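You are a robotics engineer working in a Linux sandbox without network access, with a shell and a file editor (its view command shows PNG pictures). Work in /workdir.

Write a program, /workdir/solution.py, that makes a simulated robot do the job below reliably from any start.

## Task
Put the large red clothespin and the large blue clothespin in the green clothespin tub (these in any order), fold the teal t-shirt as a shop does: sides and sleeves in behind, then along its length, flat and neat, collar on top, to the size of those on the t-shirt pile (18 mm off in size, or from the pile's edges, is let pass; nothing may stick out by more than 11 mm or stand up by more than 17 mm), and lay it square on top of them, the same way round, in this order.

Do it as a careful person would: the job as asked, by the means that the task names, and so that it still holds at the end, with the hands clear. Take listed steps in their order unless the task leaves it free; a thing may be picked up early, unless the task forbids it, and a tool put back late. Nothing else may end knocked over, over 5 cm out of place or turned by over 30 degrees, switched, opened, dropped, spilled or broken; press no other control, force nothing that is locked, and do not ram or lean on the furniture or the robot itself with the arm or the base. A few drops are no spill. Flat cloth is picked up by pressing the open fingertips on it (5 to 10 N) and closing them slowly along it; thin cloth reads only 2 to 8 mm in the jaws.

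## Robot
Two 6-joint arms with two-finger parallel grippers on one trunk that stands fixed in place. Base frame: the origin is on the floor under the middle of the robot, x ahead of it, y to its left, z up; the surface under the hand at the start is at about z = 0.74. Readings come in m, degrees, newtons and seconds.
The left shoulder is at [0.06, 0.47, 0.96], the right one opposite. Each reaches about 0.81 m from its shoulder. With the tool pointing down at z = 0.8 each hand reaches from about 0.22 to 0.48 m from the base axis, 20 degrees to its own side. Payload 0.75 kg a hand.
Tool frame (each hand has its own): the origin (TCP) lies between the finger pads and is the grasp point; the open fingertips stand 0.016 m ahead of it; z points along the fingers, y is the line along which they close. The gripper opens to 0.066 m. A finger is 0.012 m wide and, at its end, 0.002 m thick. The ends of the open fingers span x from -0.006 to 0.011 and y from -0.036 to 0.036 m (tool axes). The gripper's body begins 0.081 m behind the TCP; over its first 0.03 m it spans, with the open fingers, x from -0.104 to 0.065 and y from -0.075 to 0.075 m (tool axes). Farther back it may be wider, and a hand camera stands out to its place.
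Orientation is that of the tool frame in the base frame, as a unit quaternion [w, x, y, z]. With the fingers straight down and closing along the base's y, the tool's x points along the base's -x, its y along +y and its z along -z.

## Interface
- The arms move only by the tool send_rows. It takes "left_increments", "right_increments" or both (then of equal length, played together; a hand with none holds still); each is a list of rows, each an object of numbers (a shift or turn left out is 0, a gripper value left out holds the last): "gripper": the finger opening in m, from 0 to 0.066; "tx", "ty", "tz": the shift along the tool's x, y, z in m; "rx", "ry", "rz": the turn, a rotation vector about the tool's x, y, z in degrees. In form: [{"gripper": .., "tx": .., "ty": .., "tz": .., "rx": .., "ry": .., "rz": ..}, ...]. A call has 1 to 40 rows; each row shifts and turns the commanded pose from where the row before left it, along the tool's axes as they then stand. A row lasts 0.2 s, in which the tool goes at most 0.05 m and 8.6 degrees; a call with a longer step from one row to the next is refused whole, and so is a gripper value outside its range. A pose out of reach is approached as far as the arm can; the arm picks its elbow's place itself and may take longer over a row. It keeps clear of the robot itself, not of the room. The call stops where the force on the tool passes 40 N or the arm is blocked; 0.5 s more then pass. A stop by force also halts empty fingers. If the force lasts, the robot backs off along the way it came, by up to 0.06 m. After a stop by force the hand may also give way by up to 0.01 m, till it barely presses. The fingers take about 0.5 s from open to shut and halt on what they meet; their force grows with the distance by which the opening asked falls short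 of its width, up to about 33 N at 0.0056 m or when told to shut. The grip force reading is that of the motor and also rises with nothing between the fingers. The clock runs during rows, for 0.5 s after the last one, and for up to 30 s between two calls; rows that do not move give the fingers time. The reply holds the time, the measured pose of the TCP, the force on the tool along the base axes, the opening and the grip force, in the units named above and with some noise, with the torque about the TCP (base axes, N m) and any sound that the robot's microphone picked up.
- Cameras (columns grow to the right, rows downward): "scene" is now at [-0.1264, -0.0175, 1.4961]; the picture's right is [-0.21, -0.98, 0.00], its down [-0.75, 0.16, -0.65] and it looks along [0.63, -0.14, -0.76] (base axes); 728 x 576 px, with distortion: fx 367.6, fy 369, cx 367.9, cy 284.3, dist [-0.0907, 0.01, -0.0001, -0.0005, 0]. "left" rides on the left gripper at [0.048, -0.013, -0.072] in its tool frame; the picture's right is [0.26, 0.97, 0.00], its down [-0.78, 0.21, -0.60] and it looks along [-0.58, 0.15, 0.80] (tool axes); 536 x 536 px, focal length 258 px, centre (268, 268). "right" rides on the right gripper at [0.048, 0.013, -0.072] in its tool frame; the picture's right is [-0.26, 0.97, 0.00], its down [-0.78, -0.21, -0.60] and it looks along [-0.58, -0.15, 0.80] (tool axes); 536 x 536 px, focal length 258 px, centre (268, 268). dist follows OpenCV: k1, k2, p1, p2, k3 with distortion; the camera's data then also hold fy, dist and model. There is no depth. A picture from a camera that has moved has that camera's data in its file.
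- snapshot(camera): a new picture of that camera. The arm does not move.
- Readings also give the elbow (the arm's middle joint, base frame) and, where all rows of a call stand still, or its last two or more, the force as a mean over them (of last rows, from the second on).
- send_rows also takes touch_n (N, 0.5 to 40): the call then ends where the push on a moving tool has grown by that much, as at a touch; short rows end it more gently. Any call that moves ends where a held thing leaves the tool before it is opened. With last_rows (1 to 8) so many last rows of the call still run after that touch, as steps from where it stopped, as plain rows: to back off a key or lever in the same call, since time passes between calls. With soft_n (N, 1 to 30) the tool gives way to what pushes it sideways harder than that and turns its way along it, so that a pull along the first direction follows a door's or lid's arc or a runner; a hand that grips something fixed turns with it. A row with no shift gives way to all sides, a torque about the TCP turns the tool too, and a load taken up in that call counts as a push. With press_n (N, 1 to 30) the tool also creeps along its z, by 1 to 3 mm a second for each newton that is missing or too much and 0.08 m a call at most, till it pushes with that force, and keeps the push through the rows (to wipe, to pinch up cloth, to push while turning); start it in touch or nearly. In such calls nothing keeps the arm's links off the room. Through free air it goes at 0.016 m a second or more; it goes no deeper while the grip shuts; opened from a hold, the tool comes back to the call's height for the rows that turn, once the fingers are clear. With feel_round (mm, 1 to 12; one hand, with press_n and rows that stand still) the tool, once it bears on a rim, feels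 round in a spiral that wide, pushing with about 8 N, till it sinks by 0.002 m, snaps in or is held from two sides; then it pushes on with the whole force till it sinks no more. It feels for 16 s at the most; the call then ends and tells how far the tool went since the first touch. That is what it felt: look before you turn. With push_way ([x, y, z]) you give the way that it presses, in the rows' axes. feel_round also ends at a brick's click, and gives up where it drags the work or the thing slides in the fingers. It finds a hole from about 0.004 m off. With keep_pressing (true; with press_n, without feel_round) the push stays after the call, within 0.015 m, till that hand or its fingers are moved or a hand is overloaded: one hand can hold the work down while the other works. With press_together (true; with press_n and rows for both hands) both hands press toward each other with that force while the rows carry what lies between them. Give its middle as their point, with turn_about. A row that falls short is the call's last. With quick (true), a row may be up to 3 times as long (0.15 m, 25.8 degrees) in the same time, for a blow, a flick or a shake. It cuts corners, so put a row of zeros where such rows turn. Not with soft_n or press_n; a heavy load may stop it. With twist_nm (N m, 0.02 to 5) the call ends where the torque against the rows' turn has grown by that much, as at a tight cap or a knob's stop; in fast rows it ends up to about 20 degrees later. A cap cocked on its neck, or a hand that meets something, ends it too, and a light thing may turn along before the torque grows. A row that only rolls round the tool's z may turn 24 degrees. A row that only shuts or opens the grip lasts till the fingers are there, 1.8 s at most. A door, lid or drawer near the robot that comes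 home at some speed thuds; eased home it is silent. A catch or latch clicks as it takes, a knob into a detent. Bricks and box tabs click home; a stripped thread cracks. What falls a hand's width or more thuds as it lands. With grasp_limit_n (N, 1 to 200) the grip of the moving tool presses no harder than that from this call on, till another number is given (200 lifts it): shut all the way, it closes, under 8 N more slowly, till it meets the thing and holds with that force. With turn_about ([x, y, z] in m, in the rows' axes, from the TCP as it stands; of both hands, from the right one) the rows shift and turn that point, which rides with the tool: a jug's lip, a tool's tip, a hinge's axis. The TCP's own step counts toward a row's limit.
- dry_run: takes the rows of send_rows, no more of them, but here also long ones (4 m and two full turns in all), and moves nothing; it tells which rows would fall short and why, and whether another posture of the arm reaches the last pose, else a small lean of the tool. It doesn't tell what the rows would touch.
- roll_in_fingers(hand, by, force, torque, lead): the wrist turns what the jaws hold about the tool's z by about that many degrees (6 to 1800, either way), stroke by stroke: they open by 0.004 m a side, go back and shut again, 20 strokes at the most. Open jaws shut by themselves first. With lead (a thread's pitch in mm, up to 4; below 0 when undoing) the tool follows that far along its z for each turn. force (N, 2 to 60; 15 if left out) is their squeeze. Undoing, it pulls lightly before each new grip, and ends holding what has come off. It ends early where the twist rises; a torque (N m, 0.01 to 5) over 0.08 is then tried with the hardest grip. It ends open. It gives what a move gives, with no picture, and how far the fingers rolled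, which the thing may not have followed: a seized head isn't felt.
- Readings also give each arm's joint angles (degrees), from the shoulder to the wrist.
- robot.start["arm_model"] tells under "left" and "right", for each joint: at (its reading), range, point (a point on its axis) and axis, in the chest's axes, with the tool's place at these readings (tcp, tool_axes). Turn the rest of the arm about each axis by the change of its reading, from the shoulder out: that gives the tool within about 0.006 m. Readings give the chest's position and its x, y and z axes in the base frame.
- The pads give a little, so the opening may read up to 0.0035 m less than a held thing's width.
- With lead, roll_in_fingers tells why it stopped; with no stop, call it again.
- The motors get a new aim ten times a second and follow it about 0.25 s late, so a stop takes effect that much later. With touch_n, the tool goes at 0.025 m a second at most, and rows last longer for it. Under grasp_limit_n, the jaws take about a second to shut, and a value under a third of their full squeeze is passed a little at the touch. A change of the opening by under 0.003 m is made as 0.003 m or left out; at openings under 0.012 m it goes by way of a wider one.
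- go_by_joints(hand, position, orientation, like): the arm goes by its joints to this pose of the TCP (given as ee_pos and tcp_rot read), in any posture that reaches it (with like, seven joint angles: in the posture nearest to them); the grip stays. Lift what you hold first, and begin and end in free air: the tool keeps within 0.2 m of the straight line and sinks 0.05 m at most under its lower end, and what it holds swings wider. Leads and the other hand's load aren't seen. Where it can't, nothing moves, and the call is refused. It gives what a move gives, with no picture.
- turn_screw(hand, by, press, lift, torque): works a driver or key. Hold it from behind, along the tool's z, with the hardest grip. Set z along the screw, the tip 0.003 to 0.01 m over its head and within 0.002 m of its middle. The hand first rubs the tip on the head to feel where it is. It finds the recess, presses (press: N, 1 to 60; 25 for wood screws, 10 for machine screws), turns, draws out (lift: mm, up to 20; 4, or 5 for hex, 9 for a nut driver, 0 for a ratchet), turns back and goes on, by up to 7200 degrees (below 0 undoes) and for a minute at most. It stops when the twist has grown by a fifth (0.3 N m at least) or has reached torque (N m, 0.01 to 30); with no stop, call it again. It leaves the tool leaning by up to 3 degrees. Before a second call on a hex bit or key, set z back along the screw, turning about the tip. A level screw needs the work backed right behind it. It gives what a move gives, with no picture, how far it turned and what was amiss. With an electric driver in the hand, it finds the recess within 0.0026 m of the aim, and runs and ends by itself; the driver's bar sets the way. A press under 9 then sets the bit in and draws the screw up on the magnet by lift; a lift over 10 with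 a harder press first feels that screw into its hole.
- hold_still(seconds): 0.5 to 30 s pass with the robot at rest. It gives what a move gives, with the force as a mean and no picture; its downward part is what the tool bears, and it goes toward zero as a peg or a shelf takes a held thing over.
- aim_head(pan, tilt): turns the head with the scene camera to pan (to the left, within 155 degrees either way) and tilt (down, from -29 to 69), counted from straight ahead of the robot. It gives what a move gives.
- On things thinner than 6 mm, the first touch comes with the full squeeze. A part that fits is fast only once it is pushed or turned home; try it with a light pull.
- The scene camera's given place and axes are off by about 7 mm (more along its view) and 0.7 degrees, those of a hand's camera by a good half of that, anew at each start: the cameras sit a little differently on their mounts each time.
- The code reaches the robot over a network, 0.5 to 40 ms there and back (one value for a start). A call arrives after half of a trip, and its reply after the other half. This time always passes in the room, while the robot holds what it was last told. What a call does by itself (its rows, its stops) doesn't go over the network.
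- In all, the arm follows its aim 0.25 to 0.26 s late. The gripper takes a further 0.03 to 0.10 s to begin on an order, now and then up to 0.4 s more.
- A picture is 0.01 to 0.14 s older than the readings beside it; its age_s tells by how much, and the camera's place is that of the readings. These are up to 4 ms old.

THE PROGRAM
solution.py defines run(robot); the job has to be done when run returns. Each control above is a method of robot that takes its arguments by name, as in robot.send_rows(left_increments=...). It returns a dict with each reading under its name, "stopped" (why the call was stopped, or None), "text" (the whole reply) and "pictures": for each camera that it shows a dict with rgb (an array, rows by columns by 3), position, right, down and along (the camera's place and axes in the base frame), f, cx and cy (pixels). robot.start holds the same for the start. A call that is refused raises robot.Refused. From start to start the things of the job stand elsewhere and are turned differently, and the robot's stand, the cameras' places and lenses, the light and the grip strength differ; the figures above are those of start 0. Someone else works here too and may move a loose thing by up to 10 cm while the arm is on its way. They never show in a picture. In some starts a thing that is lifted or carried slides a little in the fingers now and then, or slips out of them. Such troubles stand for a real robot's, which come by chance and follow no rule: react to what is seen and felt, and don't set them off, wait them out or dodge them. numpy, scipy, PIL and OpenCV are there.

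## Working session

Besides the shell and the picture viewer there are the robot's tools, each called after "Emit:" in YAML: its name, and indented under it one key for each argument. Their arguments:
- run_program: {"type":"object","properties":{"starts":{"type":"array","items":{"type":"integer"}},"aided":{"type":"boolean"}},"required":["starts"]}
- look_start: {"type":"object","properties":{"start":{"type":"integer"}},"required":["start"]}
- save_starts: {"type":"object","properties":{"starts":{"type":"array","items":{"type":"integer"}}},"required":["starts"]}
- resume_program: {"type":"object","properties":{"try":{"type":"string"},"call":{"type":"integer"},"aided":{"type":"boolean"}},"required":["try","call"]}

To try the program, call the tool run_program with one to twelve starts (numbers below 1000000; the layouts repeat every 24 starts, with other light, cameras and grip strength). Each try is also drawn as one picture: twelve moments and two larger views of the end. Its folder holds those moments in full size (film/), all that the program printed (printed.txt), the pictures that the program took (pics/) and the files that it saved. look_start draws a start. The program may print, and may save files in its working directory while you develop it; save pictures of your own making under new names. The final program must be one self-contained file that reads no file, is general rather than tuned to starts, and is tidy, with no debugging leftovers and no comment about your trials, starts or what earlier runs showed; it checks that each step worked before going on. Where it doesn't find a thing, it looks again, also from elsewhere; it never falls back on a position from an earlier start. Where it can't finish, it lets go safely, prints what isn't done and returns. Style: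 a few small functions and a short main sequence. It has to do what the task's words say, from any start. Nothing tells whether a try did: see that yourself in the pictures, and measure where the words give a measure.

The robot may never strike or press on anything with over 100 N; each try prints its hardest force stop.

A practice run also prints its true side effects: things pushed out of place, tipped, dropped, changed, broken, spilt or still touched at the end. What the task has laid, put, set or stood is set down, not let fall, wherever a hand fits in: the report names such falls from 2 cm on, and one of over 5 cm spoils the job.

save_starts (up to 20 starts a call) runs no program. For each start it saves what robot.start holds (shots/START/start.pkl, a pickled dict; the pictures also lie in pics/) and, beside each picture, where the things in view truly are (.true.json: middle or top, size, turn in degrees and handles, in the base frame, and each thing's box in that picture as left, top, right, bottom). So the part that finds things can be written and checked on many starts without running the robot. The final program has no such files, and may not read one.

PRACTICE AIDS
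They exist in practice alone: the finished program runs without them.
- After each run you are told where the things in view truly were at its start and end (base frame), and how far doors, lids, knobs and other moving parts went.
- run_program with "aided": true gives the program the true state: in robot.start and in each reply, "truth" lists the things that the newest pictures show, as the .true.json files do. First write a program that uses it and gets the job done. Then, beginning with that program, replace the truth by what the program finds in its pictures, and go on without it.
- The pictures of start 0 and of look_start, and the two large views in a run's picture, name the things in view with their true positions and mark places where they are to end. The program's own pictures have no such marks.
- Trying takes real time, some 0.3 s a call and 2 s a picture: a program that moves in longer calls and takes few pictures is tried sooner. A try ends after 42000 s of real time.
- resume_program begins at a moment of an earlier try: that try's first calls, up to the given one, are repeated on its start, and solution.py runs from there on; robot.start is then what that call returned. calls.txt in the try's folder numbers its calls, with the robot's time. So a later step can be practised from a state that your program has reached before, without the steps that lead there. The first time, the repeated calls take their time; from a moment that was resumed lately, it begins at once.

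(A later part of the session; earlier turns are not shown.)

```bash
cd /workdir && for s in 16 23 0 5; do echo == $s; awk '/>> stow_pin/{n++} n==1' runs/025_start$s/log.txt | grep -v -E '!!|PILE' | sed -E 's/own=.*//' | cut -c1-140; done; grep -h "MISS carry_tub" -B8 -A12 runs/025_start4/log.txt | grep -v -E '!!|PILE' | sed -E 's/own=.*//' | cut -c1-140; COLS=4 python3 dev/view.py 025 16,23,0 @takepinL1,@overtub0,@stowpinL0,@stowpinL1 0 0.45 0 0.45 0.001
```

```text
== 16
>> stow_pin [{'left': 0.57, 'near': 0.285, 'strip': [0.405, 0.14, 0.0], 'y': 0.0}, 'red', -0.014]
#7 snap scene find0 
<< locate [[0.516, 0.132, 0.0], 68]
<< in_tub False
#8 snap scene find1 
<< locate [[0.292, 0.106, 0.0], -56]
#9 t=14.2 r=17 l [0.292 0.107 0.849] [-56   0   0] err=[-1  1  2] F=[-2.9, 5.8, 0.5] w=0.0441
#10 snap left takepinL0 
<< locate [[0.312, 0.1, 0.0], -60]
#11 t=15.4 r=18 l [0.311 0.096 0.799] [-60   0  -1] err=[-1 -4  7] F=[0.3, -1.7, 4.0] w=0.0441
#12 snap left takepinL1 
<< locate [[0.31, 0.098, 0.0], -60]
#13 t=18.5 r=21 l [0.307 0.104 0.822] [-60  -1   1] err=[ -4   3 -10] F=[0.4, -0.7, -4.7] w=0.0154
#14 t=20.4 r=22 l [0.5   0.137 0.829] [-111   -1    0] err=[-3 -1  0] F=[-10.2, 7.4, 1.1] w=0.0154
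#15 snap scene overtub0 
<< locate [[0.536, 0.126, 0.0], 66]
#16 t=22.8 r=25 l [0.52  0.131 0.835] [-114   -2    0] err=[ -5  -1 -14] F=[-2.9, 1.3, -3.0] w=0.0252
#17 snap left stowpinL0 
<< in_tub True
#18 t=26.8 r=28 l [0.331 0.497 0.996] [-1  0 -1] err=[ 1 -3 -4] F=[7.2, 0.2, 0.6] w=0.0252
== 23
>> stow_pin [{'left': 0.594, 'near': 0.285, 'strip': [0.405, 0.14, 0.0], 'y': 0.0}, 'red', -0.014]
#7 snap scene find0 
<< locate [[0.47, 0.23, 0.0], -90]
<< in_tub False
#8 snap scene find1 
<< locate [[0.302, 0.318, 0.0], -46]
#9 t=13.1 r=14 l [0.306 0.317 0.851] [-45   1   0] err=[ 4 -1  4] F=[0.5, -0.5, 3.4] w=0.0452
#10 snap left takepinL0 
<< locate [[0.292, 0.338, 0.0], -46]
#11 t=14.4 r=15 l [0.296 0.336 0.798] [-46   1   0] err=[ 3 -2  6] F=[0.3, -1.4, 2.7] w=0.0452
#12 snap left takepinL1 
<< locate [[0.296, 0.34, 0.0], -44]
#13 t=17.3 r=17 l [0.292 0.343 0.829] [-44  -1   1] err=[-2  2 -3] F=[-0.8, 0.6, -5.4] w=0.0151
#14 t=19.0 r=19 l [0.455 0.234 0.828] [-90   0   0] err=[-1  4 -1] F=[-6.8, 4.7, 2.2] w=0.0151
#15 snap scene overtub0 
<< locate [[0.466, 0.254, 0.0], -90]
#16 t=21.2 r=22 l [0.451 0.253 0.839] [-90  -1   1] err=[ -2   1 -10] F=[0.2, 0.2, -4.4] w=0.0252
#17 snap left stowpinL0 
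<< in_tub True
#18 t=24.6 r=24 l [0.331 0.499 0.999] [-1  0 -1] err=[ 1 -1 -1] F=[6.9, 0.3, 0.7] w=0.0252
== 0
>> stow_pin [{'left': 0.514, 'near': 0.285, 'strip': [0.405, 0.14, 0.0], 'y': 0.0}, 'red', -0.014]
#7 snap scene find0 
<< locate [[0.558, 0.208, 0.0], -64]
<< in_tub False
#8 snap scene find1 
<< locate [[0.298, 0.06, 0.0], -14]
#9 t=13.6 r=16 l [0.297 0.062 0.848] [-14   0   0] err=[-1  2  1] F=[-4.6, 8.2, 0.1] w=0.0445
#10 snap left takepinL0 
<< locate [[0.29, 0.064, 0.0], -10]
#11 t=14.9 r=18 l [0.294 0.062 0.799] [-10   0   0] err=[ 4 -2  7] F=[0.9, -0.4, 2.9] w=0.0445
#12 snap left takepinL1 
<< locate [[0.292, 0.066, 0.0], -10]
#13 t=17.8 r=21 l [0.29  0.071 0.822] [-10  -1   1] err=[  0   4 -10] F=[0.7, 0.3, -4.5] w=0.0152
#14 t=19.7 r=22 l [0.543 0.204 0.829] [-63   0   0] err=[-2  2  0] F=[-12.5, 7.0, 0.3] w=0.0152
#15 snap scene overtub0 
<< locate [[0.552, 0.214, 0.0], -64]
#16 t=22.0 r=25 l [0.536 0.207 0.832] [-64  -2   0] err=[ -4   0 -17] F=[0.1, 0.1, -4.6] w=0.0252
#17 snap left stowpinL0 
<< in_tub True
#18 t=24.8 r=27 l [0.331 0.496 0.996] [ 0  0 -1] err=[ 1 -4 -4] F=[6.6, 0.6, 1.8] w=0.0252
== 5
>> stow_pin [{'left': 0.59, 'near': 0.285, 'strip': [0.405, 0.14, 0.0], 'y': 0.0}, 'red', -0.014]
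#7 snap scene find0 
<< locate [[0.556, 0.268, 0.0], 64]
<< in_tub False
#8 snap scene find1 
<< locate [[0.288, 0.3, 0.0], 40]
#9 t=13.0 r=14 l [0.289 0.302 0.848] [40  0  0] err=[1 2 1] F=[-2.9, 3.6, 2.6] w=0.0451
#10 snap left takepinL0 
<< locate [[0.288, 0.294, 0.0], 34]
#11 t=14.3 r=16 l [0.294 0.293 0.797] [35  1  0] err=[ 6 -1  5] F=[1.3, -1.1, 3.0] w=0.0451
#12 snap left takepinL1 
<< locate [[0.286, 0.29, 0.0], 36]
#13 t=17.3 r=19 l [0.281 0.295 0.827] [36  0  1] err=[-2  4 -5] F=[-1.4, 1.4, -5.2] w=0.0154
#14 t=19.2 r=20 l [0.565 0.262 0.829] [63 -1  0] err=[-3  0  0] F=[-13.2, 3.7, 0.2] w=0.0152
#15 snap scene overtub0 
<< locate [[0.556, 0.258, 0.0], 62]
#16 t=21.6 r=23 l [0.567 0.255 0.834] [63 -2  1] err=[ -3   4 -15] F=[-1.2, 0.4, -4.8] w=0.0253
#17 snap left stowpinL0 
<< in_tub True
#18 t=24.2 r=25 l [0.333 0.498 1.   ] [1 0 0] err=[ 3 -2  0] F=[6.1, -0.5, 1.2] w=0.0253
<< box [[0.418, -0.459, 0.0], 5.932]
>> carry_tub [{'left': 0.588, 'near': 0.285, 'strip': [0.405, 0.14, 0.0], 'y': 0.0}, [0.558, 0.224, 0.0]]
#133 snap scene find7 
<< locate [[0.672, 0.424, 0.0], 54]
#134 t=302.2 r=1812 l [0.634 0.45  0.846] [54 -1 -1] err=[-1 -1 -1] F=[-14.6, 1.2, -0.7] w=0.0347
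#135 snap scene overtub3 
<< locate [[0.674, 0.422, 0.0], 52]
#136 t=304.4 r=1815 l [0.644 0.45  0.796] [52  1 -1] err=[ 6 -1  4] F=[-8.8, -0.1, 4.6] w=0.0
MISS carry_tub the grip is empty
>> put_down []
#137 t=305.3 r=1816 l [0.641 0.449 0.794] [52  0 -1] err=[ 3 -2 -2] F=[-4.0, 0.8, 1.2] w=0.035
#137 t=305.3 r=1816 r [ 0.595 -0.598  1.118] [-1 23 -4] err=[-5  2 -5] F=[-15.0, 4.2, -9.2] w=0.0354
#138 t=307.8 r=1818 l [0.333 0.498 0.998] [ 0  0 -1] err=[ 3 -3 -2] F=[5.1, -0.4, 2.5] w=0.035
#138 t=307.8 r=1818 r [ 0.332 -0.499  1.   ] [0 0 1] err=[2 1 0] F=[6.9, -2.0, 1.4] w=0.0354
>> carry_tub [{'left': 0.588, 'near': 0.285, 'strip': [0.405, 0.14, 0.0], 'y': 0.0}, [0.558, 0.224, 0.0]]
#139 snap scene find8 
<< locate [[0.696, 0.406, 0.0], 52]
#140 t=311.0 r=1822 l [0.66  0.435 0.845] [52  6 -1] err=[ 1  0 -2] F=[-16.1, 1.2, 0.0] w=0.035
#141 snap scene overtub4 
<< locate [[0.694, 0.406, 0.0], 54]
#142 t=313.2 r=1825 l [0.657 0.432 0.78 ] [54  3 -1] err=[  1  -1 -12] F=[19.3, -1.4, -3.0] w=0.0019
```

```bash
cd /workdir; ls; wc -l src/*.py dev/*.py; cat src/d_shirt.py
```

```text
__pycache__
dev
model
pics
runs
shots
solution.py
src
src023
src_024
start0
   153 src/a_geometry.py
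   200 src/b_sight.py
   205 src/c_arms.py
   388 src/d_shirt.py
    27 dev/cam.py
    31 dev/chain.py
    14 dev/crop.py
   145 dev/e.py
   182 dev/e014.py
   274 dev/e015.py
   217 dev/e016.py
   281 dev/e017.py
   145 dev/e018.py
   168 dev/e019.py
    35 dev/fake.py
    77 dev/hooks.py
    55 dev/lib0.py
   190 dev/lib1.py
   258 dev/lib2.py
   302 dev/lib3.py
   401 dev/lib4.py
     2 dev/mk.py
    15 dev/mont.py
    25 dev/pk.py
    51 dev/t.py
    17 dev/trailview.py
    15 dev/true.py
    16 dev/truthof.py
    32 dev/view.py
    38 dev/x.py
  3959 total

# ---------------------------------------------------------------- pinching cloth

def on_cloth(hand, point, yaw=None):
    """The fingertips on a point of the table, leaning if they can so that both touch it."""
    way = radial(hand, point)
    if yaw is not None and abs(near_angle(yaw, way) - way) < 40:
        way = near_angle(yaw, way)
    pose = reach(hand, point + UP * (TABLE + 0.012), yaw, toward=way)
    return shifted(pose, point + UP * TABLE - tips(pose))


def sunk(poses, opening, depth):
    """The poses with their lower fingertips this far below what they stand on."""
    return {h: landed(pose, opening, tips(pose)[2] - depth) for h, pose in poses.items()}


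def hover(arms, poses, opening):
    """Holds the open hands just over the cloth and corrects their poses for what the arms lag."""
    low = sunk(poses, opening, 0)
    arms.play(leg(raised(low, 0.075), opening), leg(raised(low, 0.027)))
    return {h: shifted(pose, (arms.aim[h] - arms.pose(h))[:3] * [0.6, 0.6, 0.8]) for h, pose in poses.items()}


def nip(arms, poses, opening, least):
    """Presses the open fingertips on the cloth and closes them slowly along it, harder where they catch too little."""
    hands = list(poses)
    for press in (0.012, 0.018, 0.025):
        arms.play(leg(sunk(poses, opening, -0.015), opening), leg(sunk(poses, opening, press - 0.003), step=0.015),
                  leg(sunk(poses, 0.014, press + 0.003), 0.014, rows=3), leg(sunk(poses, 0, press), 0.0))
        poses = {h: pose for h, pose in poses.items() if arms.width(h) < least}
        if not poses or press > 0.02:
            break
        opening = min(opening + 0.007, 0.066)
        arms.play(leg(sunk(poses, 0, 0), 0.03, rows=2), leg(sunk(poses, opening, -0.03), opening))
    need(all(map(arms.holds, hands)), 'the fingers caught no cloth')


def pinch(arms, scene, points, yaws=None, least=0.0015):
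    """Takes the cloth at these points, which each hand looks for again from close by."""
    poses = hover(arms, {h: on_cloth(h, point, yaws and yaws[h]) for h, point in points.items()}, 0.042)
    for hand, point in points.items():
        off = offset(scene, arms.look(hand), point + UP * (TABLE + 0.006), 'teal')
        arms.learn(scene, off)
        poses[hand] = shifted(poses[hand], off)
    nip(arms, poses, 0.042, least)
    return {h: at(tips(pose), 0) for h, pose in poses.items()}


def carry(arms, *legs):
    arms.play(*legs)
    need(all(map(arms.holds, HANDS)), 'the t-shirt slipped out')


# ---------------------------------------------------------------- laying the shirt out

def lay_toward(arms, site):
    """Lifts the shirt between both hands and lays it down toward the robot."""
    left, right = (at(tips(arms.aim[h]), 0) for h in HANDS)
    span, angle, yaws = apart(left, right), near_angle(heading(left - right), 90, 360), {h: arms.aim[h][3] for h in HANDS}

    def hold(point, z, part=1.0, lean=0):
        turn = (92 - angle) * part
        return leg(pair(point, span, angle + turn, z, {h: yaws[h] + turn / 2 for h in HANDS}, lean), step=0.04)

    carry(arms, hold((left + right) / 2, 0.9, 0.1), hold([0.48, site.y + 0.06], 1.15, 0.55, 20),
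          hold([0.68, site.y], 1.2, lean=20), leg(HANDS, rows=2),
          *(hold([site.near + x, site.y], z) for x, z in ((0.36, 1.1), (0.18, 0.91), (0.04, 0.79), (0, 0.768))))
    let_go(arms)


def take_trailing(arms, holder, angle):
    """Draws the shirt out with one hand and takes the tip that trails with the other."""
    trail(arms, holder)
    scene = arms.look()
    outline = cloth(scene)
    pinch(arms, scene, {OTHER[holder]: inward(tip(outline, angle), outline, 0.012)})


def spread(arms, site, scene, outline, twice):
    """Draws a heap out by a tip, takes the tip that trails and lays the shirt down between the two."""
    first = inward(tip(outline, 85), outline, 0.016)
    if apart(first, SHOULDER['left']) > 0.695:
        pinch(arms, scene, {'right': first})
        carry_on = reach('right', [0.45, 0.08, 0.775], arms.aim['right'][3])
        arms.play(leg(raised({'right': arms.aim['right']}, 0.05)), leg({'right': carry_on}, step=0.03))
        let_go(arms, hands=['right'])
        scene = arms.look()
        outline = cloth(scene)
        first = inward(tip(outline, 85), outline, 0.016)
    pinch(arms, scene, {'left': first}, {'left': heading(first - outline.mean(0)) - 105})
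    take_trailing(arms, 'left', -90 if twice else -50)
    if twice:
        arms.play(leg({'left': moved('left', arms.aim['left'], -UP * 0.09)}))
        let_go(arms, hands=['left'])
        take_trailing(arms, 'right', 90)
    lay_toward(arms, site)


def turn_over(arms, site, scene, outline):
    """Lays a shirt that is spread askew down anew, by its far tip and the end that lies farther from it."""
    far = tip(outline, 0)
    end = max(tip(outline, 90), tip(outline, -90), key=lambda point: apart(point, far))
    points = sorted((inward(point, outline, 0.012) for point in (far, end)), key=lambda point: -point[1])
    pinch(arms, scene, dict(zip(HANDS, points)))
    lay_toward(arms, site)


def lay_by_hem(arms, site, scene, outline, angle):
    """Lets the shirt hang from the hem's corners and lays it down away from the robot."""
    corners = [inward(tip(outline, angle + 180 + aside), outline, 0.008) for aside in (-45, 45)]
    points = pinch(arms, scene, dict(zip(HANDS, sorted(corners, key=lambda point: -point[1]))))
    span, end = apart(*points.values()), min(site.near + 0.39, 0.685)
    way = ((0.47, 1.0, 20), (0.32, 1.27, 35), (0.2, 1.27, 35), (0.2, 1.27, 35), (0.28, 1.16, 25),
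           (end - 0.17, 0.91, 20), (end - 0.04, 0.79, 20), (end, 0.765, 20))
    carry(arms, *(leg(pair([x, site.y * (0.7 - x) / 0.5], span, 90, z, lean=lean), rows=2) for x, z, lean in way))
    let_go(arms)


def lay_by_side(arms, site, scene, outline, angle, side):
    """Takes one side by hem and shoulder and lays it nearest to the robot, the collar to the right."""
    corner, angle = side_line(outline, angle, side)
    u, v = unit(angle), unit(angle + 90) * side
    hem = corner - v * 0.016 + u * (ends(outline, corner, angle, -0.022 * side)[0] + 0.016)
    shoulder = corner - v * 0.027 + u * (ends(outline, corner, angle, -0.022 * side)[1] - 0.014)
    while apart(hem, SHOULDER['left']) > 0.68 and apart(hem, corner) < 0.08:
        hem = hem + u * 0.003
    while shoulder[0] < site.near and apart(shoulder, corner) > 0.33:
        shoulder = shoulder - u * 0.003
    pinch(arms, scene, {'left': hem, 'right': shoulder})
    lay_toward(arms, site)


def fold_lines(outline, angle):
    """The frame of a shirt that lies crosswise, taken from its far edge, and its neck (or None)."""
    corner, angle = side_line(outline, angle, 1)
    origin = corner - unit(angle + 90) * BODY_WIDTH / 2
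    return origin, angle, collar(outline, origin, angle)


def next_move(scene, outline, moves):
    """The step and its arguments that bring the shirt nearer to lying flat and crosswise, front up."""
    (angle, misfit), size = hem_angle(outline), area(outline)
    if misfit < 0.0105 and abs(angle + 90) < 30 and size > 0.11:
        origin, angle, neck = fold_lines(outline, angle)
        ready = size > 0.14 and misfit < 0.008 and neck is not None and abs((neck - origin) @ unit(angle + 90)) < 0.035
        return None if ready and front_rib(scene, neck, angle) > 0.052 else (lay_by_side, angle, 1)
    if misfit < 0.008 and abs(angle + 180) < 30 and np.ptp(outline @ unit(angle)) > 0.435:
        return lay_by_side, angle, -1
    if misfit < (0.011 if size > 0.085 else 0.008) and abs(near_angle(angle, 0)) < 60:
        return lay_by_hem, angle
    return (turn_over,) if size > 0.075 and np.ptp(outline[:, 1]) > 0.42 else (spread, bool(moves))


def lay_out(arms, site):
    moves = []
    while len(moves) < 16:
        scene = arms.look()
        outline = cloth(scene)
        move = next_move(scene, outline, moves)
        if move is None:
            return scene
        step, *args = (spread, True) if moves[-3:] == [move[0]] * 3 else move
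        moves.append(step)
        with suppress(Miss):
            attempt(arms, 1, step, site, scene, outline, *args)
    raise Miss('the t-shirt does not come to lie flat')


# ---------------------------------------------------------------- folding

def take_far_fold(arms, scene):
    """Lifts the shirt at hem and shoulder by the line on which its far side is to fold; returns that line's length."""
    outline = cloth(scene)
    origin, angle, neck = fold_lines(outline, hem_angle(outline)[0])
    u, v = unit(angle), unit(angle + 90)
    at_hem, at_shoulder = FAR_FOLD['left'], FAR_FOLD['right'] + np.clip((neck - origin) @ v, -0.02, 0.02)
    points = {'left': origin + v * at_hem + u * (ends(outline, origin, angle, at_hem)[0] + 0.014),
              'right': origin + v * at_shoulder + u * (ends(outline, origin, angle, at_shoulder)[1] - 0.017)}
    yaws = {'left': angle, 'right': angle + 180}
    points = pinch(arms, scene, points, yaws, 0.0033)
    span = apart(*points.values()) + 0.014
    carry(arms, leg(pair(sum(points.values()) / 2 - v * 0.04, span, angle + 180, 0.9, yaws), step=0.035))
    return span


def far_fold_at(site, span, x, z, backs=(0, 0), step=0.03):
    """The held line so far beyond the strip's near edge and above the table."""
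    u, v = unit(STRIP_ANGLE), unit(STRIP_ANGLE + 90)
    return leg({h: reach(h, at(site.strip, TABLE + z) + u * along + v * (x + FAR_FOLD[h] - 0.19 - back), STRIP_ANGLE + 90 - 90 * SIDE[h])
                for h, along, back in zip(HANDS, (-0.228, span - 0.228), backs)}, step=step)


def lay_in_z(arms, site, span, wider):
    """Lets the shirt hang from its far fold and lays it down in a Z, so that both sides go in behind."""
    def hold(x, z, step, more=wider, backs=(0, 0.016)):
        return far_fold_at(site, span, x + more, z + more, backs, step)

    carry(arms, far_fold_at(site, span, 0.15, 0.2, step=0.04), hold(0.205, 0.413, 0.04, 0), leg(HANDS, rows=2),
          hold(0.115, 0.358, 0.027, 0), hold(0.035, 0.278, 0.027, 0), hold(-0.05, 0.198, 0.027), hold(-0.035, 0.168, 0.027),
          hold(0.074, 0.116, 0.022, backs=(0, 0)), hold(0.13, 0.066, 0.022, backs=(0, 0)),
          far_fold_at(site, span, 0.19 + 2 * wider, 0.028, step=0.022))


def fold_sides(arms, site, scene):
    span, wider = take_far_fold(arms, scene), STRIP_WIDTH - 0.193
    for _ in range(4):
        lay_in_z(arms, site, span, wider)
        lack = STRIP_WIDTH - np.diff(edges(cloth(arms.look(), TABLE + 0.008), site.strip, STRIP_ANGLE, (-0.04, 0.04))).mean()
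        if abs(lack) < 0.005:
            break
        wider += np.clip(0.8 * lack, -0.015, 0.015)
    let_go(arms, 0.022)


def edges(outline, origin, angle, stations):
    """How far to the left of a line the outline's right and left edges lie, at these distances along it."""
    return np.array([ends(outline, origin + unit(angle) * along, angle + 90, 0) for along in stations])


def strip_of(scene):
    """Outline, direction and cross-fold middle of the shirt with its sides folded in."""
    outline = cloth(scene, TABLE + 0.008)
    corners, angles = zip(*(side_line(outline, STRIP_ANGLE, side, 0.08, 0.36) for side in (1, -1)))
    origin, angle = np.mean(corners, 0), np.mean(angles)
    length = ((outline - origin) @ unit(angle)).max()
    need(length > SHIRT_LENGTH - 0.03 and np.ptp(outline @ unit(angle + 90)) < PILE_WIDTH + 0.03, 'the sides are not folded in')
    middle = origin + unit(angle) * (length / 2 + 0.006)
    return outline, angle, middle + unit(angle + 90) * (edges(outline, middle, angle, (-0.04, 0.04)).mean() - 0.002)


def take_middle(arms, angle, middle):
    """Pinches all layers of the strip on its cross fold, the hands leaning apart to come close together."""
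    v = unit(angle + 90)
    for span in np.arange(GRIP_SPAN, 0.14, 0.004):
        poses = {h: straddling(h, at(middle, TABLE) + v * s * span / 2 - unit(radial(h, middle)) * 0.005, angle, 38, 0, (1, 5, 5))
                 for h, s in SIDE.items()}
        if sum(SIDE[h] * (pose[:3] + rot(pose).apply(GRIPPER_CORNER)) for h, pose in poses.items()) @ v > 0.008:
            break
    nip(arms, hover(arms, poses, BITE), BITE, 0.0056)


class Hang:
    """The strip as it hangs folded in half between the hands."""

    def __init__(self, arms, angle, middle):
        v = unit(angle + 90)
        self.asides = {h: (tips(arms.pose(h)) - middle) @ v for h in HANDS}
        self.outs = {h: -SIDE[h] * np.degrees(np.arcsin(rot(arms.aim[h]).apply(UP) @ v)) for h in HANDS}
        self.roll, self.wider = 22, 0.013

    def at(self, point, z, angle, pitch=0, roll=1.0, part=1.0, step=0.03):
        return leg({h: straddling(h, at(point, z) + unit(angle + 90) * (self.asides[h] + SIDE[h] * part * self.wider / 2), angle,
                                  self.outs[h] + roll * self.roll, pitch, (1, 1.2, 3)) for h in HANDS}, step=step)

    def over(self, pile, along, height, pitch, roll=1.0, step=0.022):
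        return self.at(pile[0] + unit(pile[1]) * (along - PILE_LENGTH / 2), PILE_TOP + height, pile[1], pitch, roll, step=step)


def lift_middle(arms, hang, angle, middle, pile):
    turn = pile[1] - angle
    carry(arms, hang.at(middle, 0.82, angle, roll=0, part=0.5, step=0.02),
          hang.at([0.37, middle[1] - 0.03], 0.99, angle + turn * 0.2, 8, 0.1), hang.at([0.41, 0.03], 1.055, angle + turn * 0.55, 15, 0.2),
          hang.at([0.47, -0.06], 1.06, angle + turn * 0.9, 28, 0.6))


def drape(arms, hang, pile):
    """Lets the hanging ends down on the pile's far edge and draws the fold nearly to its near edge."""
    carry(arms, hang.over(pile, 0.252, 0.272, 38, step=0.035), leg(HANDS, rows=2), hang.over(pile, 0.252, 0.24, 36),
          hang.over(pile, 0.235, 0.205, 32), hang.over(pile, 0.17, 0.15, 26), hang.over(pile, 0.1, 0.088, 19, 0.8),
          hang.over(pile, 0.055, 0.048, 15, 0.6), hang.over(pile, 0.03, 0.028, 14, 0.5, 0.015))


def lay_on_pile(arms, strip, pile):
    """Lifts the strip, which folds it in half, and draws it over the pile with the hem's half below."""
    _, angle, middle = strip
    take_middle(arms, angle, middle)
    hang, aim = Hang(arms, angle, middle), pile
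    lift_middle(arms, hang, angle, middle, pile)
    for tries_left in (2, 1, 0):
        drape(arms, hang, aim)
        outline = cloth(arms.look(), PILE_TOP + 0.018)
        aside = edges(outline, *pile, (0.06, 0.085)).mean()
        if abs(aside) < 0.008 or not tries_left:
            break
        aim = aim[0] - unit(pile[1] + 90) * np.clip(0.7 * aside, -0.015, 0.015), pile[1]
        carry(arms, hang.over(aim, 0.1, 0.13, 20, 0.8, 0.04), hang.over(aim, 0.18, 0.21, 31, step=0.04))
    short = edges(outline, pile[0], pile[1] - 90, (0.03, 0.045, 0.06))[:, 0].min() + 0.095
    poses = hang.over(aim, 0.03 - np.clip(short, 0, 0.04), 0.023, 14, 0.5)[0]
    arms.play(leg({h: shifted(pose, at(arms.aim[h] - arms.pose(h), 0) * 0.8) for h, pose in poses.items()}, step=0.01))
    leave_fold(arms)


def leave_fold(arms):
    arms.play(leg(HANDS, 0.03, rows=3),
              leg({h: moved(h, arms.aim[h], UP * 0.007 - rot(arms.aim[h]).apply(UP) * 0.035) for h in HANDS}, step=0.014))
    park(arms)


# ---------------------------------------------------------------- the pile

def see_pile(arms, colour='orange', z=PILE_TOP):
    arms.play(leg({'right': reach('right', [0.6, -0.6, 1.12], 0)}))
    return cloth(arms.look(), z, colour, GRID[GRID[:, 0, 0] < 0.85][:, GRID[0, :, 1] < 0.05])


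def push_pile(arms, pile, goal, lean):
    """Pushes the pile's side with both fingertips, along the arc that ends at the goal."""
    (centre, yaw), turn = pile, goal[1] - pile[1]
    chord = (goal[0] - centre) / np.sinc(turn / 360)
    along, across = chord @ unit(yaw + turn / 2), chord @ unit(yaw + turn / 2 + 90)
    side = np.copysign(1, across)
    lever = np.clip((0.008 * np.radians(turn) - side * PILE_WIDTH / 2 * along) / (side * max(abs(across), 0.01)), -0.06, 0.06)

    def at_side(part, gap, height=0.002):
        now, mean = yaw + turn * part, yaw + turn * part / 2
        point = centre + (unit(mean) * along + unit(mean + 90) * across) * part * np.sinc(part * turn / 360)
        point = point + unit(now) * lever - unit(now + 90) * side * (PILE_WIDTH / 2 + gap)
        pose = moved('right', pose_at(at(point, 0.76), now + 90 * side, lean, now + 90 * side), toward=now)
        opening = min(0.066, 0.007 / (1e-6 + abs(rot(pose).apply([0, 1, 0])[2])))
        pose = landed(tips_over(pose, point), opening, TABLE + 0.002)
        return leg({'right': moved('right', pose, UP * (height - 0.002))}, opening, 0.02 if height < 0.01 else 0.045)

    arms.play(at_side(0, 0.043, 0.12), at_side(0, 0.043), *(at_side(part, 0.012 - 0.01 * part) for part in np.linspace(0, 1, 8)),
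              at_side(1, 0.037), at_side(1, 0.037, 0.12))


def move_pile(arms, pile, goal, covered=False):
    """The pile goes square to the side that is pushed, so a long way is made of two arcs."""
    for _ in range(5):
        way, stage = goal[0] - pile[0], goal
        if abs(way @ unit(pile[1] + 90)) < 0.02:
            break
        if np.linalg.norm(way) > 0.19:
            yaw = np.clip(2 * near_angle(heading(way) - 90, 0) - (pile[1] + goal[1]) / 2, -33, 33)
            stage = pile[0] + unit((pile[1] + yaw) / 2 + 90) * way[1] * 0.55, yaw
        push_pile(arms, pile, stage, 22 if covered else 15)
        pile = box(see_pile(arms, 'teal', PILE_TOP + 0.012) if covered else see_pile(arms))
    return pile


def fold_onto_pile(arms, site):
    fold_sides(arms, site, lay_out(arms, site))
    strip = strip_of(arms.look())
    home = box(see_pile(arms))
    pile = move_pile(arms, home, (at([max(0.41, site.near + 0.112), strip[0][:, 1].min() - 0.098], 0), 14))
    try:
        attempt(arms, 1, lay_on_pile, strip, pile)
    except Miss:
        move_pile(arms, pile, home)
        raise
    return pile, home


# ---------------------------------------------------------------- the job

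class Site:
    """The table's left edge, and the nearest x and the middle y of the room in which the shirt is laid out."""

    def __init__(self, arms):
        front, self.left = table_edges(arms.look())
        self.near = max(0.285, front + 0.028)
        self.strip = at([max(0.405, front + 0.165), min(0.14, self.left - 0.26)], 0)
        self.y = np.clip(see_pile(arms)[:, 1].max() + 0.29, 0, 0.06)
        park(arms, ['right'])


def run(robot):
    arms = Arms(robot)
    todo = ['put the clothespins in the tub', 'fold the t-shirt onto the pile', 'put the pile back', 'put the tub back']
    try:
        robot.aim_head(pan=0, tilt=46)
        park(arms)
        site = Site(arms)
        attempt(arms, 4, stow_pin, site, 'red', -0.014)
        attempt(arms, 4, stow_pin, site, 'blue', 0.014)
        todo.pop(0)
        tub_home = find(arms, 'green', site)[1][0]
        aside = min(0.43, site.left - 0.08)
        attempt(arms, 3, carry_tub, site, at([0.83 - 0.4 * aside, aside], 0))
        pile, home = attempt(arms, 3, fold_onto_pile, site)
        todo.pop(0)
        move_pile(arms, pile, home, covered=True)
        todo.pop(0)
        attempt(arms, 3, carry_tub, site, tub_home)
    except (Miss, robot.Refused) as trouble:
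        put_down(arms)
        print(f'Not done: {"; ".join(todo)} ({trouble})')
```

```bash
cd /workdir; cat src/c_arms.py
```

```text
# ---------------------------------------------------------------- the arms

def leg(poses, opening=None, step=0.045, rows=1):
    """A straight move of hands to their poses; hands that are only named stay where they are."""
    return poses if isinstance(poses, dict) else dict.fromkeys(poses), opening, step, rows


def rows_needed(start, goal, step):
    way = np.linspace(start, goal, 5)
    turn = 4 * max(np.degrees((rot(a).inv() * rot(b)).magnitude()) for a, b in zip(way, way[1:]))
    return int(np.ceil(max(np.linalg.norm((goal - start)[:3]) / step, turn / 8)))


def row(start, goal):
    back = rot(start).inv()
    numbers = *back.apply((goal - start)[:3]), *(back * rot(goal)).as_rotvec(degrees=True)
    return dict(zip(('tx', 'ty', 'tz', 'rx', 'ry', 'rz'), map(float, numbers)))


class Arms:
    """The robot, with the poses that it was last told and what is known of its cameras' errors."""

    def __init__(self, robot):
        self.robot, self.reading, self.errors = robot, robot.start, []
        self.aim = {h: self.pose(h) for h in HANDS}
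        pictures = robot.start['pictures']
        self.white = {camera: white_of(pic['rgb']) for camera, pic in pictures.items()}
        self.mount = {h: mount_error(pictures[h], self.pose(h), self.width(h)) for h in HANDS}

    def pose(self, hand):
        turn = Rot.from_quat(np.roll(self.reading[hand + '_tcp_rot'], -1))
        return pose_from(hand, self.reading[hand + '_ee_pos'], turn)

    def width(self, hand):
        return min(self.reading[hand + '_grip_width'], 0.066)

    def holds(self, hand):
        return 0.0008 < self.width(hand) < 0.02

    def look(self, camera='scene'):
        pic = {**self.robot.snapshot(camera=camera)['pictures'][camera], 'camera': camera, 'white': self.white[camera]}
        if camera == 'scene':
            error = np.median(self.errors[-7:] or [np.zeros(3)], axis=0)
        else:
            error = self.mount[camera] @ [pic['right'], pic['down'], pic['along']]
        return {**pic, 'error': error, 'position': pic['position'] + error}

    def learn(self, pic, off):
        """Notes that a hand found a thing so far from where the picture showed it."""
        if pic['camera'] == 'scene' and np.linalg.norm(off) < 0.035:
            self.errors.append(pic['error'] + off)

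    def play(self, *legs):
        """Plays the legs one after the other; a leg that is out of reach is followed as far as it goes."""
        rows = {h: [] for h in HANDS if any(h in poses for poses, *_ in legs)}
        widths, ends_at = {h: self.width(h) for h in rows}, [0]
        for poses, opening, step, count in legs:
            goals = {h: self.aim[h] if poses.get(h) is None else poses[h] for h in rows}
            count = max(count, *(rows_needed(self.aim[h], goals[h], step) for h in rows))
            for h in rows:
                way = np.linspace(self.aim[h], goals[h], count + 1)
                rows[h] += map(row, way, way[1:])
                if h in poses and opening is not None and abs(opening - widths[h]) > 0.001:
                    for one, width in zip(rows[h][-count:], np.linspace(widths[h], opening, count + 1)[1:]):
                        one['gripper'] = widths[h] = float(width)
            self.aim.update(goals)
            ends_at.append(ends_at[-1] + count)
        for first in range(0, ends_at[-1], 40):
            self.reading = self.robot.send_rows(**{h + '_increments': rows[h][first:first + 40] for h in rows})
            short = re.search(r'out of reach.*?row (\d+)', self.reading['text'])
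            if short or self.reading['stopped']:
                self.aim.update({h: self.pose(h) for h in rows})
                need(not self.reading['stopped'], self.reading['stopped'])
                done = np.searchsorted(ends_at, first + int(short[1]))
                return self.play(leg(list(legs[done - 1][0]), legs[done - 1][1]), *legs[done:])


def raised(poses, by):
    return {h: moved(h, pose, UP * by) for h, pose in poses.items()}


def park(arms, hands=HANDS):
    arms.play(leg(raised({h: arms.aim[h] for h in hands}, 0.07)),
              leg({h: pose_at([0.33, 0.5 * SIDE[h], 1.0], 0) for h in hands}))


def let_go(arms, opening=0.035, hands=HANDS):
    arms.play(leg({h: shifted(arms.aim[h], UP * 0.003) for h in hands}, opening, rows=2))
    park(arms, hands)


def trail(arms, hand):
    """Lets the cloth hang from one hand and draws it out over the table toward that hand's side."""
    side, yaw = SIDE[hand], arms.aim[hand][3]
    way = ((0.44, 0.05, 1.0), (0.42, -0.07, 1.28), (0.42, -0.07, 1.28), (0.4, 0.17, 1.07), (0.38, 0.38, 0.86))
    arms.play(*(leg({hand: reach(hand, [x, y * side, z], near_angle(yaw, -40 * side, 360), 20)}, rows=2) for x, y, z in way))


def put_down(arms):
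    """After a miss: lowers whatever is still held, lets go and clears the view."""
    holding = [h for h in HANDS if arms.holds(h)]
    with suppress(Miss):
        if len(holding) == 1 and arms.aim[holding[0]][2] > 0.87:
            let_go(arms, hands=[OTHER[holding[0]]])
            trail(arms, holding[0])
        if holding:
            arms.play(leg({h: moved(h, arms.aim[h], UP * min(0, 0.765 - arms.aim[h][2])) for h in holding}, step=0.02))
    with suppress(Miss):
        let_go(arms)


def attempt(arms, tries, step, *args):
    for tries_left in reversed(range(tries)):
        try:
            return step(arms, *args)
        except Miss:
            put_down(arms)
            if not tries_left:
                raise


# ---------------------------------------------------------------- clothespins and tub

def find(arms, colour, site):
    """A picture that shows a rigid thing, and its place; the hands' cameras help where the head's does not see it."""
    for camera in ('scene', *HANDS):
        if camera in HANDS:
            arms.play(leg({camera: reach(camera, [0.42, 0.22 * SIDE[camera], 1.05], 0)}))
        pic = arms.look(camera)
        if camera in HANDS:
            park(arms, [camera])
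        place = locate(pic, colour, GRID[:, GRID[0, :, 1] < site.left])
        if place:
            return pic, place
    raise Miss(f'nothing {colour} is seen')


def take(arms, pose, lift, thinnest):
    poses = {'left': shifted(pose, at(arms.aim['left'] - arms.pose('left'), 0) * 0.5)}
    arms.play(leg(raised(poses, 0.03)), leg(poses, step=0.015), leg(['left'], 0.0), leg(raised(poses, lift), step=0.03))
    need(thinnest < arms.width('left') < 0.022, 'the grip is empty')


def take_pin(arms, site, colour):
    """Comes down on a clothespin, looking at it again from two heights, and lifts it."""
    def on_pin(middle, yaw):
        return reach('left', at(middle, 0.757), near_angle(yaw, radial('left', middle)))

    pic, seen = find(arms, colour, site)
    pin = seen
    for height in (0.09, 0.035):
        poses = {'left': on_pin(*pin)}
        arms.play(leg(raised(poses, 0.09), 0.045), leg(raised(poses, height)))
        pin = locate(arms.look('left'), colour, pin[0] + square(90, CELL))
        need(pin, f'the {colour} clothespin is not where it was seen')
    arms.learn(pic, pin[0] - seen[0])
    take(arms, on_pin(*pin), 0.075, 0.01)


def over_tub(arms, site, tub, pose_for, opening=None):
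    """Brings the left hand over the tub and follows it if it has been moved meanwhile."""
    for _ in range(4):
        arms.play(leg(raised({'left': pose_for(*tub)}, 0.07), opening))
        before, tub = tub, locate(arms.look(), 'green', tub[0] + square(100, CELL), 0.3)
        if tub is None:
            arms.play(leg({'left': reach('left', [0.32, site.left - 0.08, 0.85])}))
            tub = find(arms, 'green', site)[1]
        elif apart(before[0], tub[0]) < 0.025 and abs(near_angle(before[1] - tub[1], 0)) < 15:
            return tub
    raise Miss('the tub is not where it was seen')


def stow_pin(arms, site, colour, aside):
    def in_lane(middle, yaw):
        yaw = near_angle(yaw, radial('left', middle))
        pose = reach('left', at(middle + unit(yaw + 90) * aside, 0.759), yaw)
        return moved('left', pose, at(pose[4:], 0) * 0.0002)

    pic, tub = find(arms, 'green', site)
    if in_tub(pic, tub, colour):
        return
    take_pin(arms, site, colour)
    tub = over_tub(arms, site, tub, in_lane)
    need(arms.holds('left'), f'the {colour} clothespin slipped out')
    poses = {'left': shifted(in_lane(*tub), at(arms.aim['left'] - arms.pose('left'), 0) * 0.5)}
    arms.play(leg(raised(poses, 0.06)), leg(poses, step=0.02), leg(['left'], 0.025), leg(raised(poses, 0.09)))
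    need(in_tub(arms.look('left'), tub, colour), f'the {colour} clothespin is not in the tub')
    park(arms, ['left'])


def carry_tub(arms, site, goal):
    """Carries the tub by its nearer long wall, just clear of the table."""
    def on_wall(middle, yaw):
        way = radial('left', (middle + goal) / 2)
        wall = middle - unit(near_angle(yaw + 90, way)) * 0.046
        pose = moved('left', reach('left', at(wall, 0.777), near_angle(yaw, way)), goal - middle)
        return shifted(pose, middle - goal)

    tub = over_tub(arms, site, find(arms, 'green', site)[1], on_wall, 0.035)
    take(arms, on_wall(*tub), 0.015, 0.0008)
    poses = {'left': shifted(on_wall(*tub), goal - tub[0])}
    arms.play(leg(raised(poses, 0.015), step=0.03), leg(poses))
    let_go(arms, hands=['left'])
    need(apart(find(arms, 'green', site)[1][0], goal) < 0.035, 'the tub is not where it should be')
```

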